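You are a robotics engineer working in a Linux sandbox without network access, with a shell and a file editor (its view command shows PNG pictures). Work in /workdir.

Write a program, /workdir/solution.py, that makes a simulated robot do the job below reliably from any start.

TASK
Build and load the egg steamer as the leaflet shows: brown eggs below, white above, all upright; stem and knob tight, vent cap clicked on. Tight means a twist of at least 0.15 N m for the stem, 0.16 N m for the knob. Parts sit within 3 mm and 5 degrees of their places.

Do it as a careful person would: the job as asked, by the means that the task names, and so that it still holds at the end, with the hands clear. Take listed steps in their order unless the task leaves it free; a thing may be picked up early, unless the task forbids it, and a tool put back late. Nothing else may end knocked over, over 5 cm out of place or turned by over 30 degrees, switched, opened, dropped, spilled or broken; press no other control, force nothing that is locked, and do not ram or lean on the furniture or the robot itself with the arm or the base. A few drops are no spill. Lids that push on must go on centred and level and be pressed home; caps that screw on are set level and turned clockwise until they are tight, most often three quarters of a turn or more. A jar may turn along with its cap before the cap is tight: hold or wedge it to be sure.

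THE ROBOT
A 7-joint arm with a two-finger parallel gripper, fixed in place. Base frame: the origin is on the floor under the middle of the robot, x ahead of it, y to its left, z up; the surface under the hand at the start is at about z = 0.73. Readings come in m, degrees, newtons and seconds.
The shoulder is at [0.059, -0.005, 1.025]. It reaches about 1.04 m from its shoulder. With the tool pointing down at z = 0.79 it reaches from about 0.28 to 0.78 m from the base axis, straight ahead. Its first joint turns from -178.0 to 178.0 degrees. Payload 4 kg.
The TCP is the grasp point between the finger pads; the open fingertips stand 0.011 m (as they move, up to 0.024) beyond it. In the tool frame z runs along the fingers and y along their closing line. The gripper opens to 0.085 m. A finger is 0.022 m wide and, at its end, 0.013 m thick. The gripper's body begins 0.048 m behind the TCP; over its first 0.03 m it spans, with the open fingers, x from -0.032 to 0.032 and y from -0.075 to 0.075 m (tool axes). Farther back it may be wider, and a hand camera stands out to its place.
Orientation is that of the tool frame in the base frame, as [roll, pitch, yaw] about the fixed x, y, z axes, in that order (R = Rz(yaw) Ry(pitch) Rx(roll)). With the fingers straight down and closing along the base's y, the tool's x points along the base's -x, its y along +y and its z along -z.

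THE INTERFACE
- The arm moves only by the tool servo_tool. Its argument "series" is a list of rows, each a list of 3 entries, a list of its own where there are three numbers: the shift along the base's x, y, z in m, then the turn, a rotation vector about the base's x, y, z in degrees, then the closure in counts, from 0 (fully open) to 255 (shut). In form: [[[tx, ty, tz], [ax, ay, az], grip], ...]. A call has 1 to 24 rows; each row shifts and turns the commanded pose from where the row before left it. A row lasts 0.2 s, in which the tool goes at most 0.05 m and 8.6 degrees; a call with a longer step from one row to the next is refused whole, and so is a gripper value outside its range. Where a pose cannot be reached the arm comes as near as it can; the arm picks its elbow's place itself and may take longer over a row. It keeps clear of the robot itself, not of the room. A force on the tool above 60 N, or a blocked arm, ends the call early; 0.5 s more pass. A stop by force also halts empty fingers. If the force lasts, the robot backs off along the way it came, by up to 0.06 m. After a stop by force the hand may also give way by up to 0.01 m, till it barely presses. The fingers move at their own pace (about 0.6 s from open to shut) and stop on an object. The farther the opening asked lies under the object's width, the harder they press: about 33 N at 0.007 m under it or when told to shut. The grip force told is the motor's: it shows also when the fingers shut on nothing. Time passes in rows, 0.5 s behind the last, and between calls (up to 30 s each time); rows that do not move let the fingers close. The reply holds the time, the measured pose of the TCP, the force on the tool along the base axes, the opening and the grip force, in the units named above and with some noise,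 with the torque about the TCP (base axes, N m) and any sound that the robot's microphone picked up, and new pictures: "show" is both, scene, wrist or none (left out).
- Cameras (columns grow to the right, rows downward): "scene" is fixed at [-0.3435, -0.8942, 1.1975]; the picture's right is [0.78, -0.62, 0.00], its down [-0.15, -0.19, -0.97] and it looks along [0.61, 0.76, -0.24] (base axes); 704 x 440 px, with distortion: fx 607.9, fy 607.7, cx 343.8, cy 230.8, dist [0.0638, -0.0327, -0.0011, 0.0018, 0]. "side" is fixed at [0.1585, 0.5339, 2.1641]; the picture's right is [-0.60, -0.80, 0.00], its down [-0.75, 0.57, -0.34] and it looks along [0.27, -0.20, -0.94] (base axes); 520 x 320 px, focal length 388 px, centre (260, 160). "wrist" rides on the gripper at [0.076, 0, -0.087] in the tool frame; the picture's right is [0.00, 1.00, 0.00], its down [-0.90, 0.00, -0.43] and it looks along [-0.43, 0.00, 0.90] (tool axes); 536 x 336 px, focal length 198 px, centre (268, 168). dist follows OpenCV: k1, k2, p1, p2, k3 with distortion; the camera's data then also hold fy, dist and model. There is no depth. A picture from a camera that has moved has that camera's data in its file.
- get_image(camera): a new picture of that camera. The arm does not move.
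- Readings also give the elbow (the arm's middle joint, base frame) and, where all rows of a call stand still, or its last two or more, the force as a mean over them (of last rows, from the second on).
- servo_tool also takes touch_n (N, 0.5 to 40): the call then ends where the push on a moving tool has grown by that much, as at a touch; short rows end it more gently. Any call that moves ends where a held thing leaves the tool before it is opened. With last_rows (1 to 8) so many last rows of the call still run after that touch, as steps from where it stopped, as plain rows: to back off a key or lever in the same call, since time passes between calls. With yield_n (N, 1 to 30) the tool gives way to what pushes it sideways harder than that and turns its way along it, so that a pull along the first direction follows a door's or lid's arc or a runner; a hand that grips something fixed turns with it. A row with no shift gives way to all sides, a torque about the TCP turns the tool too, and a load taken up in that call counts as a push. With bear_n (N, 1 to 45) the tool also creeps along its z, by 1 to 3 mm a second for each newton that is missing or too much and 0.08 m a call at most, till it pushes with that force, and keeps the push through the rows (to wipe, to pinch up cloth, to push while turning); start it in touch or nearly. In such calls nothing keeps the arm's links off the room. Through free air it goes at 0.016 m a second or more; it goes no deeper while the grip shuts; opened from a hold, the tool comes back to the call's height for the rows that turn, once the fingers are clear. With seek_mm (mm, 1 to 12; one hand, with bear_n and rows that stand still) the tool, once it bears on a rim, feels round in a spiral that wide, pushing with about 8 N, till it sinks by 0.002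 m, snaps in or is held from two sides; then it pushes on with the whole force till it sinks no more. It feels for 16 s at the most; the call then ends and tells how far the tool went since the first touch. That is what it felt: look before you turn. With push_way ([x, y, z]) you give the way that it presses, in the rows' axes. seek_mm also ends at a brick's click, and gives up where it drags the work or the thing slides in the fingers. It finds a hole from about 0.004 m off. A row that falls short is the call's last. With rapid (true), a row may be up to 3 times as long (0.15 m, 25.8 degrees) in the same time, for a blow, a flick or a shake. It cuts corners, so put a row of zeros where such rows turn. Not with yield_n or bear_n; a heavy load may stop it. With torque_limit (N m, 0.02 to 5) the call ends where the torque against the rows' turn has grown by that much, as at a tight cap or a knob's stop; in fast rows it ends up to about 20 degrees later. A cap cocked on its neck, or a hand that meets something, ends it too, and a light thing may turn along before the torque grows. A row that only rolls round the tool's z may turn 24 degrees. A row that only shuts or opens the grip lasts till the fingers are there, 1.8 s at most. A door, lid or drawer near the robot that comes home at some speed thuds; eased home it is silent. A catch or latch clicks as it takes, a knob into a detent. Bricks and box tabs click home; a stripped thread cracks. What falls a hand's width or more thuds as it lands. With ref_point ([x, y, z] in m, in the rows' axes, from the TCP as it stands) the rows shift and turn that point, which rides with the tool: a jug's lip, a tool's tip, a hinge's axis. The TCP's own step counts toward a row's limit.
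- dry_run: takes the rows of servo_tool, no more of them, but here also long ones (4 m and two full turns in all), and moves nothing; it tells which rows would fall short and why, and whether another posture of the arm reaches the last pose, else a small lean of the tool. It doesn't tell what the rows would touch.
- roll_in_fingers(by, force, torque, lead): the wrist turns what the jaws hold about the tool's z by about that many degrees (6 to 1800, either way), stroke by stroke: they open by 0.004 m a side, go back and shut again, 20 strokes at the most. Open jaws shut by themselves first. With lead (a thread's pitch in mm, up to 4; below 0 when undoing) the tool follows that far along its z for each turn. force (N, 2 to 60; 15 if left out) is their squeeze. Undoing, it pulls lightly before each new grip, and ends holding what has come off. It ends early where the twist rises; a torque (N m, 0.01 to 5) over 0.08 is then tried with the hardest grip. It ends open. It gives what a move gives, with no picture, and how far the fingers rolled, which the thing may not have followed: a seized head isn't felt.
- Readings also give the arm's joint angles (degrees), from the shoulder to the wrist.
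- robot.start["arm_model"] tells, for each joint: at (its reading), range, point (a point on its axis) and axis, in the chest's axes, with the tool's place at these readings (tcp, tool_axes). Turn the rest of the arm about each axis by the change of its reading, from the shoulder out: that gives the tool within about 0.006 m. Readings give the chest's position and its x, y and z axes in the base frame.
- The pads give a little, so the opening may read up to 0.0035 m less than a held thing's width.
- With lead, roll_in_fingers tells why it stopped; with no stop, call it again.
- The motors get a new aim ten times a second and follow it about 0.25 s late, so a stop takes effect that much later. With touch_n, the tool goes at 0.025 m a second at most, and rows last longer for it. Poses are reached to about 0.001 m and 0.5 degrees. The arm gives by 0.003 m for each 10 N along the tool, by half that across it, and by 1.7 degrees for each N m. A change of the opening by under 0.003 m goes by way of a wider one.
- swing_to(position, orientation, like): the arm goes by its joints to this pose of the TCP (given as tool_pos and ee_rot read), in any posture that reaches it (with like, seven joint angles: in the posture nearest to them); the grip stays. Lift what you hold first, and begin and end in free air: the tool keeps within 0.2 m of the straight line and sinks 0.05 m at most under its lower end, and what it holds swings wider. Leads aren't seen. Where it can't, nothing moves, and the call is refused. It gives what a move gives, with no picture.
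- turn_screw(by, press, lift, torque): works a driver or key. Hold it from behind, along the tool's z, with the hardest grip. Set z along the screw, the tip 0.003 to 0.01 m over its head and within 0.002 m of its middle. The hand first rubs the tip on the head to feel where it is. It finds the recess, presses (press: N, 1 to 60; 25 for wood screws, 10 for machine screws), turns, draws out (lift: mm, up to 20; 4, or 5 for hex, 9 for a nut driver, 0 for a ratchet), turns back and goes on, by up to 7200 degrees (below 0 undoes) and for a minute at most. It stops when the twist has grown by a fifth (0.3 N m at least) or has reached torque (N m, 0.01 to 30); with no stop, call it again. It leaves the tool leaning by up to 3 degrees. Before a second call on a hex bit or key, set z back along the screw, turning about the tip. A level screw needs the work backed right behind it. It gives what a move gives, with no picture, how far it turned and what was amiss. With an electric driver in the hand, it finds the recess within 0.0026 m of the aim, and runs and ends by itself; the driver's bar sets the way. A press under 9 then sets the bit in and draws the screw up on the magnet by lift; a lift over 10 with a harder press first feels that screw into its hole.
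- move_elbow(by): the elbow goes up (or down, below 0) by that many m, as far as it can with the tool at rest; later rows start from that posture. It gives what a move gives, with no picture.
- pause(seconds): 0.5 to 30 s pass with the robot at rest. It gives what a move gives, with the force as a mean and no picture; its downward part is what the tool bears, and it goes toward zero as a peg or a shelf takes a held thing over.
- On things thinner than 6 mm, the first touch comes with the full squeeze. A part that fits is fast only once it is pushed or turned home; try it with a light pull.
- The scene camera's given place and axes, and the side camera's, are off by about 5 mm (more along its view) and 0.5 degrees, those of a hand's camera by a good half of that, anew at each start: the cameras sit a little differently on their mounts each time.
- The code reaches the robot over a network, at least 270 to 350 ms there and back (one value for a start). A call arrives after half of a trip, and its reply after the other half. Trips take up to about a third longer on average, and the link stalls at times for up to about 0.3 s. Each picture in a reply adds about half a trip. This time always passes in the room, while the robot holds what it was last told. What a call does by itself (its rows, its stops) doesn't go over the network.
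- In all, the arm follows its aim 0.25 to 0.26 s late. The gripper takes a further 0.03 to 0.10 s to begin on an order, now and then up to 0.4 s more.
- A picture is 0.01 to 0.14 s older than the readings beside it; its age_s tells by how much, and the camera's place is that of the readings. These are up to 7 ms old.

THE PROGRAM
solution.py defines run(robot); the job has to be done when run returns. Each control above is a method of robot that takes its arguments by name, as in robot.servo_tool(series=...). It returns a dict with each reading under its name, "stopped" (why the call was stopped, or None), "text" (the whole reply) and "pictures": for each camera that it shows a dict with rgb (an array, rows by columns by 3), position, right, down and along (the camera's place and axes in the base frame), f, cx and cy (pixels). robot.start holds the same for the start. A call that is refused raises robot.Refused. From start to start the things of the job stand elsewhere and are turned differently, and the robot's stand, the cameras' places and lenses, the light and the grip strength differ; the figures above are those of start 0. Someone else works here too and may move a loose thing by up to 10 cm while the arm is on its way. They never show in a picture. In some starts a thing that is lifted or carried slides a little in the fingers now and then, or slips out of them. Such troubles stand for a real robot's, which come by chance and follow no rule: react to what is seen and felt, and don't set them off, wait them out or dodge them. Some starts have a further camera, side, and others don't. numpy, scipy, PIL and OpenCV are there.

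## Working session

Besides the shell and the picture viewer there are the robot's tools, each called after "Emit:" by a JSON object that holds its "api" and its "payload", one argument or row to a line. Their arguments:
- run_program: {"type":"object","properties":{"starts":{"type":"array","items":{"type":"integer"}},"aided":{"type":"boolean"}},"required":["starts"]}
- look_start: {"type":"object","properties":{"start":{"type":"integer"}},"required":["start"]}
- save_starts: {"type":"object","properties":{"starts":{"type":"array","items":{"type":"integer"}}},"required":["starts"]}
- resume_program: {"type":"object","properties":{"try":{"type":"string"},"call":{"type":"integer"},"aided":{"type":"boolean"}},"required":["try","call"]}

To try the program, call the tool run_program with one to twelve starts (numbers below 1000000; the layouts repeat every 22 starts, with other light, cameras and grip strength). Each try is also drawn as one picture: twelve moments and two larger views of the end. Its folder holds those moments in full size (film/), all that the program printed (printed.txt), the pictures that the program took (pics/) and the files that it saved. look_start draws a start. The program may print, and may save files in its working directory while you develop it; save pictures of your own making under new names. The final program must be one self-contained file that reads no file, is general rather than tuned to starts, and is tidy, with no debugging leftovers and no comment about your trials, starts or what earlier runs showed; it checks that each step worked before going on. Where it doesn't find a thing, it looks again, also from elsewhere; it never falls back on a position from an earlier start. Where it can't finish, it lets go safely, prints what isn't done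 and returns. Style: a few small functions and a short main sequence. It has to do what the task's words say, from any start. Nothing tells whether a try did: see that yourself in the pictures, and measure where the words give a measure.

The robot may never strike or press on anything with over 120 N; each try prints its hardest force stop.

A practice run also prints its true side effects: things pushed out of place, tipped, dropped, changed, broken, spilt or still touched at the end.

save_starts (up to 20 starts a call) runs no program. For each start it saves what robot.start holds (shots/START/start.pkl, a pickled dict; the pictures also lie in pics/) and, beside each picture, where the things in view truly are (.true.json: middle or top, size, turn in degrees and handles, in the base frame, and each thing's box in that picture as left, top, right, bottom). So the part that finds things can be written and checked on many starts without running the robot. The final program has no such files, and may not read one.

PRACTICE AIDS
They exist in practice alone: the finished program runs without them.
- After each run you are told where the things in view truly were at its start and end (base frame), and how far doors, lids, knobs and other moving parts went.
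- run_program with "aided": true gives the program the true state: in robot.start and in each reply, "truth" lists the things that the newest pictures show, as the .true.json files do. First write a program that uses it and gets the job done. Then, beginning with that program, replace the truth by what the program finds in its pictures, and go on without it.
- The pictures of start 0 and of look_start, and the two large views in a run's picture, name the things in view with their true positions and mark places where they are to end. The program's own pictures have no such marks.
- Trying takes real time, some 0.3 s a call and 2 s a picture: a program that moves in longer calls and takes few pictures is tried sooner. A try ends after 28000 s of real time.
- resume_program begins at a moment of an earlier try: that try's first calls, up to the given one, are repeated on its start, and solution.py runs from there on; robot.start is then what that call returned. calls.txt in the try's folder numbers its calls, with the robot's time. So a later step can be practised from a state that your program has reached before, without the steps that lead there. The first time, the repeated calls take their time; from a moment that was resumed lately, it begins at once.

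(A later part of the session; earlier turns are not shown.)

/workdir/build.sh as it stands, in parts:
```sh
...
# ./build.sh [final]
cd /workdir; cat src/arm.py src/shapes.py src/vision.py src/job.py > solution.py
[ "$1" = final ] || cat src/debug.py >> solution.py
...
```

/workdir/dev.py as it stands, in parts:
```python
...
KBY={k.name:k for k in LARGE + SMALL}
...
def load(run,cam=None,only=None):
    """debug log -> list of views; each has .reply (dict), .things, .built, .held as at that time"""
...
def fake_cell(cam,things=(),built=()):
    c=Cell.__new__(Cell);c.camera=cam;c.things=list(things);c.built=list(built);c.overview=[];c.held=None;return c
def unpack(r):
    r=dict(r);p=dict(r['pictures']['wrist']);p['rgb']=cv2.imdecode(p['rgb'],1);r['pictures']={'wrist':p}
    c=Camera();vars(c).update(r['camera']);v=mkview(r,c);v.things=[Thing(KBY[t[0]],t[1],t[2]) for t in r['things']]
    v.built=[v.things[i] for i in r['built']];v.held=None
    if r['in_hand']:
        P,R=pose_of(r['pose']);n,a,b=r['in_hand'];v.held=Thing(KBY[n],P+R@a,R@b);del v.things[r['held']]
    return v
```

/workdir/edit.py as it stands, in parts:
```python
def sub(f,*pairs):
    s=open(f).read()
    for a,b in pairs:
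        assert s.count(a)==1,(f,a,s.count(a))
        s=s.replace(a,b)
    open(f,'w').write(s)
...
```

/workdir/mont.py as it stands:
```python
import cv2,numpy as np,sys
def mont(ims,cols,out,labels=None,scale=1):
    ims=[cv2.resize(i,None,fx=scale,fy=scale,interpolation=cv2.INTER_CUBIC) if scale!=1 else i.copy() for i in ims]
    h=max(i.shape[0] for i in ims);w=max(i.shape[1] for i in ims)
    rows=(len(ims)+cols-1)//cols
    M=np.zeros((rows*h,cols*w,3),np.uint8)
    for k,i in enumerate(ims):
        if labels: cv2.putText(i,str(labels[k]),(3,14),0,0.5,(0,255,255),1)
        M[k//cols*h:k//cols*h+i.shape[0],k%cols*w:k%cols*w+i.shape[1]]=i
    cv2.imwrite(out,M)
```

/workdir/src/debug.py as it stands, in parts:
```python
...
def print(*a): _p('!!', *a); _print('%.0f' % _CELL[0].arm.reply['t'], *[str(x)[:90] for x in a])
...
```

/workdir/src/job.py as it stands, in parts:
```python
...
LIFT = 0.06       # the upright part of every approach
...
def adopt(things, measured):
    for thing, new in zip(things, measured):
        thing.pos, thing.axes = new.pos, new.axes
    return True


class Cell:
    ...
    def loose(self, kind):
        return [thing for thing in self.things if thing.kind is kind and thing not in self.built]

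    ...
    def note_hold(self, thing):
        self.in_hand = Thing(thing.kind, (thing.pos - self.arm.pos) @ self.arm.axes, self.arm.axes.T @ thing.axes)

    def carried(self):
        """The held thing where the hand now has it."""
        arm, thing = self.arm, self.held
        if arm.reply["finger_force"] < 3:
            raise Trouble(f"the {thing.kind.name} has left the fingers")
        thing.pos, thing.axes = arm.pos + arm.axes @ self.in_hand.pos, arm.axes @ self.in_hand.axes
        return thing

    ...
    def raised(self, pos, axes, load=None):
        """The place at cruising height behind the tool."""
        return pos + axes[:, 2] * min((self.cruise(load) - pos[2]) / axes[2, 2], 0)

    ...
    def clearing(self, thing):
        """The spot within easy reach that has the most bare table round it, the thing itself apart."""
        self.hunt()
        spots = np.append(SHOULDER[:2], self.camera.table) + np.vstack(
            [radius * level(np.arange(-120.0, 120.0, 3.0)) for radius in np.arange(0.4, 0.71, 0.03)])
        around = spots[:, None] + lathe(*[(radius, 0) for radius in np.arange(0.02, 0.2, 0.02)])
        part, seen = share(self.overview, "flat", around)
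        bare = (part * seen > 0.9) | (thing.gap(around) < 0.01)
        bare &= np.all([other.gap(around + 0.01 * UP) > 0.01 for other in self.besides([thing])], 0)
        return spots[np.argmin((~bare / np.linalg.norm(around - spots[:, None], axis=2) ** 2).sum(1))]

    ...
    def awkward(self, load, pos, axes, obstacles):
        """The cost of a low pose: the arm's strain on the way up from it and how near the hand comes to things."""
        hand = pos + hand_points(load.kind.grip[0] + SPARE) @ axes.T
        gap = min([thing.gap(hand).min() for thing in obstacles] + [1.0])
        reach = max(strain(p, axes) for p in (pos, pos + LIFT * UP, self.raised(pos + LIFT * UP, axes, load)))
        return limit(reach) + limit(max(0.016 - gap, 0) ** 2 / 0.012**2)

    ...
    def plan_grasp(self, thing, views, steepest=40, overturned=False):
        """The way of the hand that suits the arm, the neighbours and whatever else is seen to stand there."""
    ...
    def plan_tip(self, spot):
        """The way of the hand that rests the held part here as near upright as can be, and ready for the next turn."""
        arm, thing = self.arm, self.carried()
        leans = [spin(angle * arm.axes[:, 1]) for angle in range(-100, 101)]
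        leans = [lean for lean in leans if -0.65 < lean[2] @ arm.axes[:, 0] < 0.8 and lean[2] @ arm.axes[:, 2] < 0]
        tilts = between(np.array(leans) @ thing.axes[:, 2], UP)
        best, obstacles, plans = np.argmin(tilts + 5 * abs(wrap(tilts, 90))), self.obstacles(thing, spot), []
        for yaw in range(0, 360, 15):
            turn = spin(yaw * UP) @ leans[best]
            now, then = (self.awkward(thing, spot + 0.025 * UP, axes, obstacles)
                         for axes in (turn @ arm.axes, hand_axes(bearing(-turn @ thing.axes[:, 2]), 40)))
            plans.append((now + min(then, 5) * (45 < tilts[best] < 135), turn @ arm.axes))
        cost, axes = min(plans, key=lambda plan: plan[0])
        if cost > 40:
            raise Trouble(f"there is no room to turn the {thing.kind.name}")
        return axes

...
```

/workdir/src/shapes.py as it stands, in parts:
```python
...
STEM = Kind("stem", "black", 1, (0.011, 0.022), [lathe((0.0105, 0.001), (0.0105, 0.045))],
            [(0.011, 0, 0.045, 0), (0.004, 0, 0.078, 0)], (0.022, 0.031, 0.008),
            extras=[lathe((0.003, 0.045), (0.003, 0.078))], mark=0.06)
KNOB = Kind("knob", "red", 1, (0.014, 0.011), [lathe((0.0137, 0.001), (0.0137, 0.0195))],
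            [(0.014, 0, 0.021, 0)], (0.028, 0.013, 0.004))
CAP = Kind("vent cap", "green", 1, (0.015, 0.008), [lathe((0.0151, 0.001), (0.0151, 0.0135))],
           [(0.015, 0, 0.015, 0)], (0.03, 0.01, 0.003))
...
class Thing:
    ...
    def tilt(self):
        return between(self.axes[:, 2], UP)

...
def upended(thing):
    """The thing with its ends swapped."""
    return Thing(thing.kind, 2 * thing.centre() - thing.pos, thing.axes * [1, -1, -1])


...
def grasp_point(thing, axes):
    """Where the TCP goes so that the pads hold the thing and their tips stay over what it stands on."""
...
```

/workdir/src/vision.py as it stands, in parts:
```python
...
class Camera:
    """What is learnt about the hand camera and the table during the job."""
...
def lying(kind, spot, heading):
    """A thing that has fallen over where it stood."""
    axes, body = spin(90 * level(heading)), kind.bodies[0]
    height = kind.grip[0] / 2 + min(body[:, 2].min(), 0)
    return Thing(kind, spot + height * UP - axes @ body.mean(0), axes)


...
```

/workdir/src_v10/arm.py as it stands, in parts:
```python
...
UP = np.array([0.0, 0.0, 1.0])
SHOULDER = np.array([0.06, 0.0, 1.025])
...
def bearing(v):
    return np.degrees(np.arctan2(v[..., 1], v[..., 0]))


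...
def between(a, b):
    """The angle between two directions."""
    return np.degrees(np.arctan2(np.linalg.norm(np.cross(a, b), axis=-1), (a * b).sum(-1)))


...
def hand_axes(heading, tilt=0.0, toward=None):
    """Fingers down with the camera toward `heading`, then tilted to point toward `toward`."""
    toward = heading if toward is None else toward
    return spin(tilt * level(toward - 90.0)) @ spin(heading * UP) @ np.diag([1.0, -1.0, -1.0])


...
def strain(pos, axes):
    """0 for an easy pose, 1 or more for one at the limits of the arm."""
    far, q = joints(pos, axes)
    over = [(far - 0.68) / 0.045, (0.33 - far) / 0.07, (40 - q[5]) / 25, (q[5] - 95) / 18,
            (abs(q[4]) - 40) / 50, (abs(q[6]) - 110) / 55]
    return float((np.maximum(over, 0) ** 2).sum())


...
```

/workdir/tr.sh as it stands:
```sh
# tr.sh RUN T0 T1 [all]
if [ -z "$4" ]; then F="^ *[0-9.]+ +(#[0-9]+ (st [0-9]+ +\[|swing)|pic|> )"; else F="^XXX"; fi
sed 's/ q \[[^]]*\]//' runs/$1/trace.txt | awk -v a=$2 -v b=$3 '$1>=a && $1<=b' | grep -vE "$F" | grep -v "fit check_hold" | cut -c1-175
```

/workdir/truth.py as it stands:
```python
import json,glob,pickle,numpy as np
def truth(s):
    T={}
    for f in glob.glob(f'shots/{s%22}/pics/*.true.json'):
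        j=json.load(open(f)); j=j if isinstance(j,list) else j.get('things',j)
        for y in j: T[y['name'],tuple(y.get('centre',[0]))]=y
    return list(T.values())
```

```bash
cd /workdir; bash tr.sh 041_start1 200 700 | grep -E "grasp|release|Setb|search|clearing|contrast" | cut -c1-130; echo;  bash tr.sh 041_start5 1200 1940 | grep -E "===|grasp|release|Setb|search|clearing" | cut -c1-130; echo; bash tr.sh 041_start14 200 2200 | grep -E "===|grasp|release|Setb|search|clearing" | cut -c1-110
```

```text
 231.2   clearing [0.7257 0.2163 0.7297]
 240.5   contrast 0.97
 240.5   grasp heading -125 tilt 10
 292.2   held release vent cap [0.7264 0.2167 0.7446] tilt 180.0@113 yaw -73.7
 309.2   search vent cap ['vent cap [0.7266 0.2165 0.7294] tilt 0.0@0 yaw -0.3']
 309.2   contrast 1.00
 309.2   grasp heading 112 tilt 40
 354.7   held release vent cap [0.7213 0.2214 0.7469] tilt 89.5@-50 yaw -140.0
 371.8   search vent cap ['vent cap [0.726  0.2065 0.7446] tilt 90.0@130 yaw 40.2']
 383.7   contrast 0.55
 383.7   contrast 1.02
 383.7   grasp heading -67 tilt 10
 422.4   held release vent cap [0.7184 0.2171 0.7442] tilt 89.9@-5 yaw 85.3
 434.4   search vent cap ['vent cap [0.7332 0.2151 0.7447] tilt 90.0@171 yaw 80.9']
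 445.8   search vent cap ['vent cap [0.7183 0.217  0.7451] tilt 90.0@-7 yaw 83.4']
 445.8   contrast 0.99
 445.8   contrast 0.81
 445.8   grasp heading -25 tilt 10
 483.6   held release vent cap [0.7184 0.2166 0.7438] tilt 90.0@-6 yaw 83.9
 497.2   search vent cap ['vent cap [0.7322 0.2131 0.7447] tilt 90.0@169 yaw 79.4']
 508.7   search vent cap ['vent cap [0.7177 0.2157 0.745 ] tilt 90.0@-9 yaw 80.7']
 508.7   contrast 1.00
 508.7   contrast 0.84
 508.7   grasp heading -27 tilt 10
 543.6   held release vent cap [0.7177 0.2177 0.7444] tilt 90.0@-9 yaw 81.3
 555.2   search vent cap ['vent cap [0.7222 0.2201 0.7449] tilt 90.0@-12 yaw 77.6']
 566.6   search vent cap ['vent cap [0.722  0.2202 0.7446] tilt 90.0@-10 yaw 80.4']
 566.6   contrast 1.02
 566.6   contrast 0.70
 566.6   grasp heading -28 tilt 10
 602.2   held release vent cap [0.7182 0.2168 0.7439] tilt 89.9@-10 yaw 79.9
 615.0   search vent cap ['vent cap [0.7183 0.2171 0.7447] tilt 90.0@-13 yaw 77.2']
 627.5   search vent cap ['vent cap [0.7327 0.2142 0.7448] tilt 90.0@169 yaw 79.5']
 627.5   contrast 0.85
 627.5   contrast 1.00
 627.5   grasp heading -29 tilt 10
 664.8   held release vent cap [0.7198 0.2178 0.7444] tilt 90.1@-11 yaw 78.8
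 676.9   search vent cap ['vent cap [0.7199 0.2179 0.7447] tilt 90.0@-14 yaw 76.4']
 676.9 !! Setback: the vent cap does not stay on its foot

1240.4   held release knob [0.6329 0.218  0.7313] tilt 0.2@100 yaw 149.1
1254.7   search knob ['knob [0.6335 0.2163 0.7302] tilt 0.0@0 yaw 0.2']
1254.7   grasp heading 99 tilt 40
1300.5   held release knob [0.6284 0.2273 0.7482] tilt 90.1@-90 yaw -0.1
1316.8   search knob ['knob [0.6327 0.2049 0.7453] tilt 90.0@93 yaw 3.1']
1316.8 === step 8 r after call 640
1348.3   clearing [0.6302 0.2906 0.7311]
1373.1   grasp heading -109 tilt 10
1419.9   held release knob [0.6377 0.2831 0.7453] tilt 90.0@138 yaw -132.2
1435.0   search knob ['knob [0.6385 0.2814 0.7452] tilt 90.0@136 yaw 46.3']
1446.1   grasp heading 110 tilt 40
1472.8 !! Setback: the knob has left the fingers
1488.7   search knob ['knob [0.6689 0.2777 0.7304] tilt 0.0@0 yaw -0.1']
1496.8   grasp heading -25 tilt 10
1539.6 !! Setback: the knob has left the fingers
1555.2   search knob ['knob [ 0.3765 -0.1655  0.7321] tilt 0.0@0 yaw -0.2']
1573.1   search vent cap []
1599.0   clearing [0.6295 0.2186 0.7311]
1609.5   grasp heading -22 tilt 10
1653.0   held release knob [0.6293 0.2191 0.7526] tilt 179.9@-170 yaw 145.3
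1666.6   search knob ['knob [0.6301 0.2177 0.7318] tilt 0.0@0 yaw 0.7']
1666.6   grasp heading 99 tilt 40
1713.8   held release knob [0.6286 0.2076 0.7485] tilt 90.3@91 yaw 0.4
1730.2   search knob ['knob [0.6312 0.2078 0.745 ] tilt 90.0@92 yaw 2.0']
1742.1   grasp heading 71 tilt 10
1783.3   held release knob [0.6273 0.2273 0.745 ] tilt 90.0@-75 yaw -164.6
1799.1   search knob ['knob [0.6251 0.2265 0.7454] tilt 90.0@-74 yaw 16.5']
1810.3   grasp heading -96 tilt 40
1860.2   held release knob [0.6322 0.2197 0.7312] tilt 0.2@-124 yaw 30.8
1876.7   search knob ['knob [0.6328 0.2184 0.7305] tilt 0.0@0 yaw 0.9']
1876.7   grasp heading -21 tilt 0
1916.6   held release knob [ 0.3737 -0.141   0.7308] tilt 0.1@135 yaw -133.9
1931.8   search knob ['knob [ 0.3746 -0.1413  0.7307] tilt 0.0@0 yaw -1.0']

 200.0   held release rack [ 0.2946 -0.311   0.7507] tilt 0.1@-48 yaw 41.8
 228.4 === step 2 n after call 118
 228.4 === step 3 f after call 118
 258.1   clearing [ 0.5967 -0.3486  0.7307]
 267.2   grasp heading -2 tilt 10
 307.9   held release vent cap [ 0.5973 -0.3484  0.7444] tilt 179.8@2 yaw 165.3
 323.5   search vent cap ['vent cap [ 0.5974 -0.3488  0.7304] tilt 0.0@0 yaw 3.0']
 323.5   grasp heading 103 tilt 40
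 370.8   held release vent cap [ 0.5992 -0.3409  0.7465] tilt 90.1@-109 yaw 160.6
 386.8   search vent cap ['vent cap [ 0.6045 -0.3432  0.7455] tilt 90.0@-110 yaw -19.9']
 398.2   grasp heading -76 tilt 0
 440.1   held release vent cap [ 0.5939 -0.3548  0.7455] tilt 89.9@70 yaw 159.9
 455.2   search vent cap ['vent cap [ 0.5992 -0.3421  0.7455] tilt 90.0@-111 yaw -20.9']
 466.3   grasp heading 103 tilt 40
 512.4   held release vent cap [ 0.596  -0.3469  0.7335] tilt 0.2@-14 yaw -51.5
 528.8   search vent cap ['vent cap [ 0.597  -0.3493  0.731 ] tilt 0.0@0 yaw 0.8']
 528.8   grasp heading 33 tilt 0
 568.0   held release vent cap [-0.008  -0.4875  0.7311] tilt 0.5@-82 yaw -59.3
 579.9   search vent cap ['vent cap [-0.0082 -0.488   0.7312] tilt 0.0@0 yaw 0.3']
 579.9 === step 4 r after call 279
 628.8   clearing [ 0.5967 -0.3486  0.7307]
 638.4   grasp heading -2 tilt 10
 658.5 !! Setback: the arm was stopped (stopped in row 3: the held thing left the tool; the commanded pose is 
 669.2   search vent cap ['vent cap [-0.0082 -0.4871  0.7313] tilt 0.0@0 yaw -0.5']
 717.7   clearing [ 0.5967 -0.3486  0.7307]
 726.9   grasp heading -2 tilt 10
 767.3   held release vent cap [ 0.5969 -0.3481  0.7451] tilt 179.9@-115 yaw 164.8
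 782.5   search vent cap ['vent cap [ 0.5966 -0.349   0.731 ] tilt 0.0@0 yaw 0.1']
 782.5   grasp heading 103 tilt 40
 829.0   held release vent cap [ 0.5994 -0.341   0.7468] tilt 89.5@-110 yaw 160.1
 845.0   search vent cap ['vent cap [ 0.5931 -0.3399  0.7455] tilt 90.0@-111 yaw -20.8']
 856.4   grasp heading -98 tilt 40
 895.5   held release vent cap [ 0.6032 -0.3441  0.744 ] tilt 89.9@-140 yaw -49.9
 913.6   search vent cap ['vent cap [ 0.5995 -0.3393  0.7455] tilt 90.0@-141 yaw -50.6']
 925.2   grasp heading -109 tilt 40
 972.3   held release vent cap [ 0.597  -0.3494  0.7337] tilt 0.8@150 yaw -171.5
 989.1   search vent cap ['vent cap [ 0.5951 -0.3503  0.7302] tilt 0.0@0 yaw 2.8']
 989.1   grasp heading 33 tilt 0
1029.4   held release vent cap [-0.0084 -0.4873  0.727 ] tilt 0.4@-136 yaw -56.4
1041.3   search vent cap ['vent cap [-0.0076 -0.4895  0.7308] tilt 0.0@0 yaw 2.4']
1041.3 === step 5 f after call 503
1075.5   clearing [ 0.5967 -0.3486  0.7307]
1084.6   grasp heading -63 tilt 0
1125.5   held release stem [ 0.5978 -0.3483  0.7305] tilt 0.0@-152 yaw -169.6
1138.0   search stem ['stem [ 0.5976 -0.349   0.7298] tilt 0.0@0 yaw -0.1']
1138.0   grasp heading 103 tilt 40
1185.2   held release stem [ 0.6142 -0.3347  0.7486] tilt 90.1@-140 yaw -50.1
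1202.1   search stem ['stem [ 0.6176 -0.3297  0.7415] tilt 90.0@-139 yaw -49.2']
1202.1 === step 6 r after call 577
1236.0   clearing [ 0.5967 -0.3486  0.7307]
1261.8   grasp heading -109 tilt 10
1305.3   held release stem [ 0.5892 -0.3677  0.7412] tilt 89.9@70 yaw 160.6
1320.6   search stem ['stem [ 0.5861 -0.3678  0.7415] tilt 90.0@70 yaw -19.9']
1332.0   grasp heading -79 tilt 0
1380.6   held release stem [ 0.5906 -0.3712  0.7434] tilt 90.2@70 yaw 160.3
1395.6   search stem []
1405.9   search stem []
1419.8   search stem ['stem [ 0.5842 -0.3699  0.7417] tilt 90.0@71 yaw -19.0']
1432.9   grasp heading -78 tilt 0
1469.8   held release stem [ 0.6149 -0.3327  0.7415] tilt 90.1@-139 yaw -48.8
1484.6   search stem ['stem [ 0.6204 -0.3384  0.7414] tilt 90.0@-138 yaw -48.3']
1496.3   grasp heading -107 tilt 40
1539.8   held release stem [ 0.5964 -0.3479  0.7301] tilt 0.3@38 yaw -168.5
1556.1   search stem ['stem [ 0.5968 -0.3482  0.73  ] tilt 0.0@0 yaw 0.3']
1556.1   grasp heading 33 tilt 10
1606.7   held release stem [-0.0103 -0.5586  0.7317] tilt 0.5@90 yaw -179.5
1620.1   search stem ['stem [-0.0089 -0.5586  0.7299] tilt 0.0@0 yaw -0.8']
1620.1 === step 7 f after call 775
1656.8   clearing [ 0.5967 -0.3486  0.7307]
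1667.0   grasp heading -106 tilt 0
1700.3 !! Setback: the arm was stopped (stopped in row 8: the held thing left the tool; the commanded pose is 
1710.5   search knob ['knob [ 0.4618 -0.3388  0.7314] tilt 0.0@0 yaw 0.6']
1735.9   clearing [ 0.5716 -0.3322  0.7307]
1749.6   grasp heading 40 tilt 0
1782.9   held release knob [ 0.5726 -0.3311  0.7321] tilt 0.0@-180 yaw 3.3
1794.5   search knob ['knob [ 0.5727 -0.3313  0.7311] tilt 0.0@0 yaw 0.8']
1794.5   grasp heading -97 tilt 40
1841.9   held release knob [ 0.5802 -0.3258  0.7481] tilt 89.7@-146 yaw 124.7
1858.7   search knob ['knob [ 0.5578 -0.3389  0.7446] tilt 90.0@35 yaw -55.2']
1858.7 === step 8 r after call 891
1893.1   clearing [ 0.5967 -0.3486  0.7307]
1918.3   grasp heading 70 tilt 10
1962.4   held release knob [ 0.605  -0.3432  0.7443] tilt 90.0@-145 yaw 124.8
1978.1   search knob ['knob [ 0.6043 -0.3436  0.7443] tilt 90.0@-144 yaw -54.2']
1990.1   grasp heading -112 tilt 40
2035.5   held release knob [ 0.5974 -0.3483  0.7303] tilt 0.4@-131 yaw -174.3
2052.2   search knob ['knob [ 0.5968 -0.3491  0.7299] tilt 0.0@0 yaw 1.0']
2052.2   grasp heading 33 tilt 0
2092.8   held release knob [ 0.1075 -0.4801  0.73  ] tilt 0.3@-86 yaw -104.0
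2104.2   search knob ['knob [ 0.1074 -0.4814  0.7299] tilt 0.0@0 yaw -1.2']
```

```bash
cd /workdir && cat > t57.py <<'EOF'
from dev import *
c=fake_cell(Camera());t=Thing(CAP,np.zeros(3),np.eye(3))
H=np.arange(0,181,15)
print('point',H)
for r in (.4,.5,.55,.6,.64,.67,.7):
    for tl in (40,-40,50):
        s=np.array([.06+r,0,.755]);row=[]
        for h in H:
            A=hand_axes(h+180*(tl<0),tl);p=s-.02*A[:,2]*[1,1,0]
            row.append(max(strain(q,A) for q in (p,p+LIFT*UP,c.raised(p+LIFT*UP,A,t))))
        print(r,'%3d'%tl,' '.join('%4.1f'%min(x,99) for x in row))
EOF
python3 t57.py
```

```text
point [  0  15  30  45  60  75  90 105 120 135 150 165 180]
0.4  40 13.5  9.8  6.1  3.5  1.9  1.0  0.7  0.7  1.1  3.0  8.8 10.7 11.9
0.4 -40 11.8  8.8  5.2  2.1  0.7  0.2  0.0  0.0  0.7  2.5  8.1  9.7 10.3
0.4  50 16.2 11.1  6.2  3.3  2.2  1.2  0.8  1.6  7.5 12.9 18.0 21.9 23.8
0.5  40 13.6  7.1  4.5  2.2  0.9  0.5  0.3  1.0  7.1 12.3 17.7 21.8 23.7
0.5 -40 12.0  5.5  3.1  1.3  0.4  0.1  0.0  0.8  7.0 12.0 17.1 20.8 22.1
0.5  50 16.4  7.4  4.6  2.9  1.4  0.7  0.7  7.2 15.4 25.3 34.6 41.3 44.2
0.55  40 12.5  6.5  3.7  1.6  0.6  0.3  0.2  4.8 10.9 18.5 25.6 30.9 33.2
0.55 -40 10.9  5.1  2.7  1.1  0.3  0.1  0.0  4.8 10.8 18.2 25.1 29.9 31.6
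0.55  50 14.3  6.8  4.6  2.4  1.1  0.5  1.7 10.6 22.0 34.9 46.5 54.6 58.0
0.6  40 10.2  5.9  2.9  1.0  0.3  0.1  0.9  7.9 16.8 26.8 35.9 42.4 45.2
0.6 -40  8.6  4.8  2.3  0.8  0.2  0.0  0.9  7.9 16.7 26.6 35.4 41.4 43.6
0.6  50 12.4  6.7  4.0  1.9  0.8  0.3  5.1 15.8 30.8 46.7 60.7 70.4 74.3
0.64  40 10.6  5.3  2.2  0.6  0.2  0.1  3.7 11.8 23.1 35.2 45.9 53.4 56.5
0.64 -40  9.0  4.5  1.9  0.5  0.1  0.0  3.7 11.8 23.0 34.9 45.3 52.4 54.9
0.64  50 11.3  6.3  3.4  1.5  0.5  0.2  7.7 21.5 39.3 57.8 73.8 84.8 89.1
0.67  40 11.0  4.7  1.7  0.4  0.1  0.1  5.6 15.7 28.8 42.4 54.3 62.6 66.0
0.67 -40  9.4  4.1  1.5  0.4  0.1  0.1  5.6 15.7 28.7 42.2 53.8 61.6 64.3
0.67  50 10.7  6.0  3.0  1.2  0.4  0.7 10.3 26.5 46.6 67.1 84.6 96.5 99.0
0.7  40 11.4  3.9  1.2  0.3  0.1  0.7  8.2 20.3 35.2 50.5 63.6 72.7 76.3
0.7 -40  9.8  3.6  1.2  0.3  0.1  0.7  8.2 20.3 35.2 50.3 63.1 71.7 74.7
0.7  50 10.4  5.6  2.6  0.9  0.3  2.4 13.7 32.3 54.7 77.2 96.2 99.0 99.0
```

```bash
cd /workdir && cat > e_tmp.py <<'EOF'
from edit import sub,cut
sub('src/job.py',
('np.arange(0.4, 0.71, 0.03)','np.arange(0.4, 0.65, 0.03)'),
('''            now, then = (self.awkward(thing, spot + 0.025 * UP, axes, obstacles)
                         for axes in (turn @ arm.axes, hand_axes(bearing(-turn @ thing.axes[:, 2]), 40)))
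            plans.append((now + min(then, 5) * (45 < tilts[best] < 135), turn @ arm.axes))
''','''            ways = [turn @ arm.axes] + [hand_axes(bearing(-turn @ thing.axes[:, 2]) + off, 40) for off in (-10, 0, 10)]
            now, *then = (self.awkward(thing, spot + 0.025 * UP, axes, obstacles) for axes in ways)
            plans.append((now + np.minimum(then, 2).sum() * (45 < tilts[best] < 135), ways[0]))
'''))
EOF
python3 e_tmp.py && cat > t58.py <<'EOF'
# offline: does the stand-up sequence converge?
from dev import *
rng=np.random.default_rng(0)
class A: reply={'finger_force':20}
def recs(d): return [r for f in sorted(glob.glob(d+'/log*.pkl')) for r in pickle.load(open(f,'rb'))]
for d in sorted(glob.glob('runs/03[67]_*'))[int(sys.argv[1])::2]:
    R=recs(d);H=[unpack(r) for r in R if r['tag']=='hunt'][:5];S=pickle.load(open(d+'/states.pkl','rb'));out=[]
    for step,kind in((3,STEM),(8,KNOB),(13,CAP)):
        if step not in S: continue
        T=[Thing(KBY[t[0]],t[1].copy(),t[2].copy()) for t in S[step]['things']];c=fake_cell(H[0].camera,T,[T[i] for i in S[step]['built']])
        c.overview=H;c.hunt=lambda:0;c.bumps=[];c.arm=A();t=c.loose(kind)[0];spot=c.clearing(t);c.clutter=lambda *a:0
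        over=kind is not STEM and rng.random()<.7
        if not over: adopt([t],[lying(kind,t.pos,rng.uniform(0,360))])
        seq=''
        try:
            for steep in [10]+[40]*6:
                if t.tilt()<45 and not over: seq+=' ok';break
                ax=c.plan_grasp(t,[],steep,over);c.arm.pos,c.arm.axes=grasp_point(t,ax),ax;c.held=t;c.note_hold(t)
                if over: c.in_hand=upended(c.in_hand)
                c.arm.axes=c.plan_tip(spot);c.carried();c.held=None;tl=t.tilt();seq+=' %d>%d'%(round(between(ax[:,2],-UP)),round(tl))
                over=tl>135
                adopt([t],[lying(kind,spot,bearing(t.axes[:,2])+90) if 45<tl<135 else Thing(kind,spot.copy(),np.eye(3))])
            else: seq+=' FAIL'
        except Trouble as e: seq+=' FAIL '+str(e)[9:25]
        out.append('%s r%.2f%s'%(kind.name[:4],np.hypot(*(spot-SHOULDER)[:2]),seq))
    print(d[9:],' | '.join(out),flush=True)
EOF
python3 -c "
from dev import *
print(bearing(lying(CAP,np.zeros(3),90).axes[:,2]))"; (timeout 500 python3 t58.py 0 > o0.txt 2>&1 &  timeout 500 python3 t58.py 1 > o1.txt 2>&1; wait); cat o0.txt o1.txt
```

```text
-3.508354649267438e-15
start127 stem r0.64 10>90 40>0 ok | knob r0.64 10>180 40>90 40>90 40>0 ok | vent r0.61 10>180 40>90 10>90 40>0 ok
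start129 stem r0.64 10>90 40>0 ok | knob r0.64 10>90 40>0 ok | vent r0.58 10>180 40>90 40>10 ok
start131 stem r0.64 0>90 40>10 ok
start133 stem r0.52 10>90 40>0 ok | knob r0.52 0>90 40>0 ok | vent r0.64 10>180 40>90 0>90 40>0 ok
start135 stem r0.61 10>90 40>10 ok | knob r0.61 10>180 40>100 40>90 40>10 ok | vent r0.58 10>90 40>0 ok
start137 stem r0.61 10>90 40>0 ok | knob r0.58 10>180 40>90 40>90 40>10 ok | vent r0.61 10>180 40>90 10>90 40>0 ok
start139 stem r0.61 10>90 40>10 ok | knob r0.61 10>180 40>90 10>90 40>0 ok | vent r0.61 10>180 40>90 10>90 40>0 ok
start141 stem r0.64 10>90 40>10 ok | knob r0.46 10>180 40>90 40>0 ok | vent r0.61 10>180 40>90 10>90 40>10 ok
start143 stem r0.43 10>90 40>0 ok | knob r0.46 10>90 40>10 ok | vent r0.58 10>180 40>90 40>10 ok
start145 stem r0.64 0>90 40>10 ok | knob r0.64 10>180 40>90 10>90 20>90 20>90 20>90 20>90 FAIL | vent r0.64 10>180 40>90 0>90 40>0 ok
start147 stem r0.64 10>90 0>90 40>10 ok | knob r0.64 10>90 10>90 10>90 10>90 10>90 10>90 10>90 FAIL | vent r0.61 10>180 40>90 40>90 40>0 ok
start149 stem r0.64 10>90 40>0 ok | knob r0.64 10>90 40>0 ok | vent r0.61 10>180 40>90 40>90 40>0 ok
start128 stem r0.64 10>90 40>10 ok | knob r0.64 10>180 40>90 0>90 40>10 ok | vent r0.58 10>180 40>90 40>10 ok
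start130 stem r0.64 10>90 30>90 30>90 30>90 30>90 30>90 30>90 FAIL | knob r0.64 10>90 30>90 30>90 30>90 30>90 30>90 30>90 FAIL | vent r0.58 10>180 40>90 40>10 ok
start132 stem r0.64 0>90 40>10 ok | knob r0.64 10>180 40>90 0>90 40>0 ok | vent r0.58 10>90 40>0 ok
start134 stem r0.64 10>90 40>10 ok | knob r0.64 10>90 40>90 40>90 40>90 40>90 40>90 40>90 FAIL | vent r0.64 10>90 40>0 ok
start136 stem r0.64 10>90 40>10 ok | knob r0.64 10>180 40>90 0>90 40>10 ok | vent r0.64 10>180 40>90 0>90 40>0 ok
start138 stem r0.61 10>90 40>10 ok | knob r0.61 10>180 40>90 10>90 40>0 ok | vent r0.61 10>180 40>90 10>90 40>0 ok
start140 stem r0.46 0>90 40>0 ok | knob r0.64 10>180 30>180 30>180 30>180 30>180 30>180 30>180 FAIL
start142 stem r0.58 0>90 40>0 ok | knob r0.40 10>180 40>90 10>90 40>0 ok | vent r0.55 10>90 40>0 ok
start144 stem r0.52 10>90 40>0 ok | knob r0.49 10>180 40>90 40>0 ok | vent r0.64 10>180 40>90 0>90 40>0 ok
start146 stem r0.64 10>90 40>0 ok | knob r0.64 10>180 40>90 0>90 40>0 ok | vent r0.61 0>90 40>0 ok
start148 stem r0.64 10>90 40>10 ok | knob r0.64 10>180 40>90 40>90 40>0 ok | vent r0.64 10>90 40>0 ok
start150 stem r0.64 10>90 40>10 ok | knob r0.64 10>180 40>90 0>90 40>10 ok | vent r0.58 10>180 40>90 40>10 ok
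```

```bash
cd /workdir && ls && cat build.sh && wc -l src/*.py && cp -r src src_v11 && ls runs | tail -5
```

```text
build.sh
cal0.py
dev.py
e_tmp.py
edit.py
kin.py
last.py
lib0.py
lib1.py
m18.npy
meas1.py
mkfault.sh
mont.py
o0.txt
o1.txt
pics
qs.py
resume.py
runs
shots
solution.py
src
src_v10
src_v2
src_v3
src_v4
src_v5
src_v6
src_v7
src_v8
src_v9
start0
sumr.py
t1.py
t10.py
t11.py
t12.py
t13.py
t14.py
t15.py
t16.py
t17.py
t18.py
t19.py
t2.py
t20.py
t21.py
t22.py
t23.py
t24.py
t25.py
t26.py
t27.py
t28.py
t29.py
t3.py
t30.py
t31.py
t32.py
t33.py
t34.py
t35.py
t36.py
t37.py
t38.py
t39.py
t4.py
t40.py
t41.py
t42.py
t43.py
t44.py
t45.py
t46.py
t47.py
t48.py
t49.py
t5.py
t50.py
t51.py
t52.py
t53.py
t54.py
t55.py
t56.py
t57.py
t58.py
t6.py
t7.py
t8.py
t9.py
tr.sh
truth.py
v
vis0.py
#!/bin/bash
# ./build.sh [final]
cd /workdir; cat src/arm.py src/shapes.py src/vision.py src/job.py > solution.py
[ "$1" = final ] || cat src/debug.py >> solution.py
python3 -c "import solution" && wc -l solution.py
  185 src/arm.py
   42 src/collect.py
   87 src/debug.py
   31 src/exp1.py
   10 src/exp2.py
   25 src/faults.py
  711 src/job.py
  142 src/shapes.py
  233 src/vision.py
 1466 total
040_start5
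040_start7
041_start1
041_start14
041_start5
```

```bash
cd /workdir && cat src/arm.py src/shapes.py
```

```text
"""Builds and loads the egg steamer, guided by the hand camera and by touch.

The steps of the leaflet are listed in STEPS, at the end. Lengths are in m, angles in degrees, forces in N.
"""
from contextlib import suppress
from copy import copy
from dataclasses import dataclass
from functools import lru_cache

import cv2
import numpy as np
from scipy.spatial.transform import Rotation

UP = np.array([0.0, 0.0, 1.0])
SHOULDER = np.array([0.06, 0.0, 1.025])
UPPER_ARM, FOREARM, HAND = 0.42, 0.314, 0.3095
CAMERA = np.array([0.076, 0.0, -0.087])   # in the tool's frame


class Trouble(Exception):
    """A step did not work."""


class Defeat(Exception):
    """A step has failed too often."""


def wrap(angle, period=360):
    return (angle + period / 2) % period - period / 2


def unit(v):
    return v / np.maximum(np.linalg.norm(v, axis=-1, keepdims=True), 1e-12)


def level(angle):
    """The level unit vector with this bearing."""
    a = np.radians(angle)
    return np.stack([np.cos(a), np.sin(a), np.zeros_like(a)], -1)


def bearing(v):
    return np.degrees(np.arctan2(v[..., 1], v[..., 0]))


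def azimuth(p):
    """The bearing of a place from the shoulder."""
    return bearing(p - SHOULDER)


def between(a, b):
    """The angle between two directions."""
    return np.degrees(np.arctan2(np.linalg.norm(np.cross(a, b), axis=-1), (a * b).sum(-1)))


def spin(vector):
    """The matrix of a rotation vector."""
    return Rotation.from_rotvec(vector, degrees=True).as_matrix()


def turn_of(axes):
    """The rotation vector of a matrix."""
    return Rotation.from_matrix(axes).as_rotvec(degrees=True)


def turn_onto(a, b):
    """The shortest rotation vector that takes one direction onto another."""
    return unit(np.cross(a, b)) * between(a, b)


def hand_axes(heading, tilt=0.0, toward=None):
    """Fingers down with the camera toward `heading`, then tilted to point toward `toward`."""
    toward = heading if toward is None else toward
    return spin(tilt * level(toward - 90.0)) @ spin(heading * UP) @ np.diag([1.0, -1.0, -1.0])


# ---------------------------------------------------------------- the arm

def joints(pos, axes):
    """The wrist's distance and the joint angles of the plain elbow-up posture."""
    wrist = pos - HAND * axes[:, 2] - SHOULDER
    far = np.linalg.norm(wrist)
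    span = np.clip(far, 0.15, UPPER_ARM + FOREARM - 1e-6)
    rise = np.degrees(np.arccos((UPPER_ARM**2 + span**2 - FOREARM**2) / (2 * UPPER_ARM * span)))
    shoulder = between(wrist, UP) - rise
    elbow = np.degrees(np.arccos((span**2 - UPPER_ARM**2 - FOREARM**2) / (2 * UPPER_ARM * FOREARM)))
    hinge = level(bearing(wrist) + 90.0)
    forearm = spin((shoulder + elbow) * hinge) @ UP
    bend = unit(np.cross(forearm, axes[:, 2]))
    roll = np.degrees(np.arctan2(np.cross(hinge, bend) @ forearm, hinge @ bend))
    twist = np.degrees(np.arctan2(bend @ axes[:, 0], -bend @ axes[:, 1]))
    return far, np.array([bearing(wrist), shoulder, 0.0, elbow, roll, between(forearm, axes[:, 2]), twist])


def strain(pos, axes):
    """0 for an easy pose, 1 or more for one at the limits of the arm."""
    far, q = joints(pos, axes)
    over = [(far - 0.68) / 0.045, (0.33 - far) / 0.07, (40 - q[5]) / 25, (q[5] - 95) / 18,
            (abs(q[4]) - 40) / 50, (abs(q[6]) - 110) / 55]
    return float((np.maximum(over, 0) ** 2).sum())


def route(start, end):
    """Poses that ease from one pose to another round the robot, never through the wrist's stop."""
    ends = []
    for pos, axes in (start, end):
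        own = spin(-azimuth(pos) * UP) @ axes
        lean = turn_onto(-UP, own[:, 2])
        ends.append([np.hypot(*(pos - SHOULDER)[:2]), azimuth(pos), pos[2], bearing(spin(-lean) @ own[:, 0]), *lean])
    a, b = np.array(ends)
    length = np.linalg.norm((b - a)[:3] * [1, np.radians(max(a[0], b[0])), 1])
    turn = abs(b[1] - a[1] + b[3] - a[3]) + np.linalg.norm((b - a)[4:]) + abs(b[1] - a[1]) * 0.6
    count = int(max(length / 0.03, turn / 5.3)) + 1
    share = np.linspace(0, 1, count + 1)[1:, None]
    return [(c[0] * level(c[1]) + [*SHOULDER[:2], c[2]], spin(c[1] * UP) @ spin(c[4:]) @ hand_axes(c[3]))
            for c in a + (b - a) * share**2 * (3 - 2 * share)]


class Arm:
    """Checked moves of the tool, and its latest readings."""

    def __init__(self, robot):
        self.robot, self.grip, self.heard = robot, 0, ""
        self.read(robot.start)

    def read(self, reply):
        self.reply, self.width = reply, reply["width"]
        self.pos = np.array(reply["tool_pos"])
        self.axes = Rotation.from_euler("xyz", reply["ee_rot"], degrees=True).as_matrix()
        self.heard += "".join(line for line in reply["text"].splitlines() if line.startswith("heard"))
        return reply["stopped"]

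    def follow(self, poses, **options):
        """Runs through the poses; returns why the arm stopped early, if it did."""
        steps = [[(p - q).tolist(), turn_of(a @ b.T).tolist(), self.grip]
                 for (p, a), (q, b) in zip(poses, [(self.pos, self.axes)] + poses)]
        for first in range(0, len(steps), 24):
            stopped = self.read(self.robot.servo_tool(series=steps[first:first + 24], **options))
            if stopped:
                return stopped

    def move(self, poses):
        if self.follow(poses):
            raise Trouble(f"the arm was stopped ({self.reply['stopped']})")

    def stay(self, rows, **options):
        self.follow([(self.pos, self.axes)] * rows, **options)

    def go(self, pos, axes=None, within=0.006):
        axes = self.axes if axes is None else axes
        for _ in range(3):
            self.move(route((self.pos, self.axes), (pos, axes)))
            if np.linalg.norm(self.pos - pos) < within and np.linalg.norm(turn_of(self.axes @ axes.T)) < 2:
                return
        raise Trouble("the arm did not reach a pose")

    def astray(self, pos):
        """Whether the arm has fallen short of this place or wound itself out of the plain posture."""
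        return abs(self.reply["joint angles"][2]) > 40 or np.linalg.norm(self.pos - pos) > 0.03

    def swing(self, pos, axes):
        self.read(self.robot.swing_to(position=pos.tolist(), like=joints(pos, axes)[1].tolist(),
                                      orientation=Rotation.from_matrix(axes).as_euler("xyz", degrees=True).tolist()))

    def fingers(self, width):
        self.grip = int(np.clip((0.0853 - width) / 0.000334, 0, 255))
        self.stay(1)

    def settle(self, target, point=np.zeros(3)):
        """Brings a point that rides with the tool closely onto the target."""
        for gain, within in zip((1.0, 0.8) + (0.6,) * 6, np.linspace(0.0004, 0.0008, 8)):
            miss = target - self.pos - self.axes @ point
            if np.linalg.norm(miss * [1, 1, 0.4]) < within:
                return
            self.move(route((self.pos, self.axes), (self.pos + gain * miss, self.axes)))

    def feel(self, pos, touch, step=0.004):
        """Goes straight toward `pos`; tells whether a touch ended that."""
        count = int(np.linalg.norm(pos - self.pos) / step) + 1
        return bool(self.follow([(p, self.axes) for p in np.linspace(self.pos, pos, count + 1)[1:]], touch_n=touch))

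    def force(self):
        """The mean upward force on the tool at rest."""
        self.stay(8)
        return self.reply["mean force"][2]


# ---------------------------------------------------------------- the parts and the hand

def lathe(*profile, at=(0, 0, 0)):
    """Points on a round body, from the (radius, height) pairs of its profile."""
    ring = level(np.arange(0, 360, 7.5))
    return np.vstack([radius * ring + height * UP + at for radius, height in profile])


def box(xs, ys, zs):
    return np.array([[x, y, z] for x in xs for y in ys for z in zs])


@dataclass(eq=False)
class Kind:
    """A kind of part. Heights are over its foot; an egg's are over its widest ring."""
    name: str
    colour: str
    count: int
    patch: tuple        # radius and height of the patch of that colour
    bodies: list        # the convex pieces whose outline is seen
    bulk: list          # what the hand must keep clear of: radius, bottom, top, rounding
    grip: tuple = ()    # width, height of the grasp, lowest height of the fingertips
    holes: list = ()
    extras: list = ()   # pieces that hide things but whose outline is not sought
    period: int = 0     # the turn after which it looks the same, if it isn't round
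    mark: float = 0.001  # the height of a dark spot on its axis: a bore or a stud
    seen: float = 0.5   # the least share of its outline that must fit for it to count as seen


HOLES = [0.054 * level(angle) + 0.003 * UP for angle in (45.0, 135.0, 225.0, 315.0)]
EGG = lathe(*[(np.cos(a) * (0.0214 - 0.0018 * np.sin(a)), 0.0023 + 0.028 * np.sin(a))
              for a in np.radians(np.linspace(-90, 90, 25))])
HANDLES = [box((side * 0.098, side * 0.1215), (-0.0244, 0.0244), (0.021, 0.026)) for side in (1, -1)]
PAN = Kind("pan", "steel", 1, (0.1, 0.03), [lathe((0.08, 0), (0.0999, 0.0342))] + HANDLES,
           [(0.012, 0, 0.054, 0)], period=180, seen=0.33)
RACK = Kind("rack", "yellow", 2, (0.084, 0.003), [lathe((0.084, 0.003))], [(0.013, 0, 0.022, 0)],
            (0.026, 0.015, 0.005), [lathe((0.0184, 0), at=hole) for hole in HOLES], period=90)
STEM = Kind("stem", "black", 1, (0.011, 0.022), [lathe((0.0105, 0.001), (0.0105, 0.045))],
            [(0.011, 0, 0.045, 0), (0.004, 0, 0.078, 0)], (0.022, 0.031, 0.008),
            extras=[lathe((0.003, 0.045), (0.003, 0.078))], mark=0.06)
KNOB = Kind("knob", "red", 1, (0.014, 0.011), [lathe((0.0137, 0.001), (0.0137, 0.0195))],
            [(0.014, 0, 0.021, 0)], (0.028, 0.013, 0.004))
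CAP = Kind("vent cap", "green", 1, (0.015, 0.008), [lathe((0.0151, 0.001), (0.0151, 0.0135))],
           [(0.015, 0, 0.015, 0)], (0.03, 0.01, 0.003))
DOME = Kind("dome", "black", 1, (0.015, 0.142), [lathe((0.0156, 0.13), (0.0156, 0.152))],
            [(0.093, -0.1, 0.13, 0.04), (0.016, 0, 0.16, 0)], (0.0314, 0.144, 0.132),
            extras=[lathe((0.093, 0), (0.093, 0.09), (0.06, 0.125), (0.0156, 0.152))])
BROWN, WHITE = EGGS = [Kind(f"{colour} egg", colour, 4, (0.0215, 0.002), [EGG], [(0.022, -0.026, 0.031, 0.021)],
                            (0.0426, 0, -0.0105)) for colour in ("brown", "white")]
STACK = Kind("a rack's plate with all under it", "yellow", 0, (), [], [(0.084, -0.09, 0.003, 0)])
LARGE, SMALL = (RACK, PAN, DOME), (STEM, KNOB, CAP, BROWN, WHITE)


@dataclass(eq=False)
class Thing:
    kind: Kind
    pos: np.ndarray
    axes: np.ndarray

    def place(self, points):
        return self.pos + points @ self.axes.T

    def centre(self):
        return self.place(self.kind.bodies[0].mean(0))

    def tilt(self):
        return between(self.axes[:, 2], UP)

    def gap(self, points):
        """How far the points are from this thing."""
        own = (points - self.pos) @ self.axes
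        out, height = np.hypot(own[..., 0], own[..., 1]), own[..., 2]
        gaps = [np.hypot(np.maximum(out - radius + rounding, 0),
                         np.maximum(abs(height - (top + bottom) / 2) - (top - bottom) / 2 + rounding, 0)) - rounding
                for radius, bottom, top, rounding in self.kind.bulk]
        if self.kind is PAN:
            gaps.append(np.hypot(np.maximum(abs(out - 0.097) - 0.003, 0), np.maximum(height - 0.035, 0)))
            gaps.append(np.linalg.norm(np.maximum(abs(abs(own) - [0.11, 0, 0]) - [0.012, 0.025, 0.028], 0), axis=-1))
        return np.min(gaps, 0)


def moved(things, shift, turn):
    """Copies of the things, turned as one body about the first one's origin and shifted."""
    pivot = things[0].pos
    return [Thing(thing.kind, pivot + shift + turn @ (thing.pos - pivot), turn @ thing.axes) for thing in things]


def upended(thing):
    """The thing with its ends swapped."""
    return Thing(thing.kind, 2 * thing.centre() - thing.pos, thing.axes * [1, -1, -1])


def believed(thing, axis, error):
    """The measured thing, turned toward the axis it should have where it is off by less than the camera's `error`."""
    turn = turn_onto(thing.axes[:, 2], axis)
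    back = spin(turn * max(1 - (np.linalg.norm(turn) / error) ** 2, 0))
    return Thing(thing.kind, thing.centre() + back @ (thing.pos - thing.centre()), back @ thing.axes)


def fingertip(width):
    """How far the fingertips stand beyond the TCP at this opening."""
    return np.sqrt(0.057**2 - (width / 2 - 0.0052) ** 2) - 0.0325


def finger_pieces(width):
    """The fingers and the palm as convex pieces in the tool's frame."""
    tip, half = fingertip(width), width / 2
    pieces = [box((-0.032, 0.032), (-0.045, 0.045), (-0.057, -0.078))]
    for side in (1, -1):
        pad = box((-0.011, 0.011), (side * half, side * (half + 0.013)), (tip, tip - 0.038))
        knuckle = box((-0.014, 0.014), (side * half, side * (half + 0.03)), (tip - 0.047,))
        root = box((-0.02, 0.02), (side * 0.01, side * (0.06 + width / 5.5)), (-0.06,))
        pieces += [pad, np.vstack([pad[1::2], knuckle, root])]
    return pieces


@lru_cache(None)
def hand_points(width):
    """Points all over the gripper, its camera and the wrist, in the tool's frame."""
    pieces = finger_pieces(width) + [box((0.03, 0.095), (-0.045, 0.045), (-0.078, -0.115)),
                                     box((-0.04, 0.04), (-0.04, 0.04), (-0.09, -0.2))]
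    points = np.vstack([(a + (b - a) * part) for piece in pieces for a in piece for b in piece for part in (0.25, 0.5)])
    return points[np.unique((points / 0.008).round(), axis=0, return_index=True)[1]]


def footprint(width):
    """Points over and closely round the fingertips, in the tool's frame."""
    out = width / 2 + np.linspace(0, 0.017, 5)
    return box(np.linspace(-0.015, 0.015, 7), np.append(out, -out), (fingertip(width),))


def grasp_point(thing, axes):
    """Where the TCP goes so that the pads hold the thing and their tips stay over what it stands on."""
    width, height, floor = thing.kind.grip
    if thing.tilt() > 45 and thing.kind not in EGGS:
        floor = height - width / 2 + 0.002
    slant = np.radians(min(max(between(axes[:, 2], -UP), between(axes[:, 2], -thing.axes[:, 2])), 40))
    depth = min(0.015, (height - floor - 0.011 * np.sin(slant)) / np.cos(slant))
    onward = 0.013 * (depth < 0.003) * axes[:, 2] * [1, 1, 0]   # a low thing is held by the pads' lowest corners
    return thing.place(height * UP) - axes[:, 2] * (fingertip(width) - depth) + onward
```

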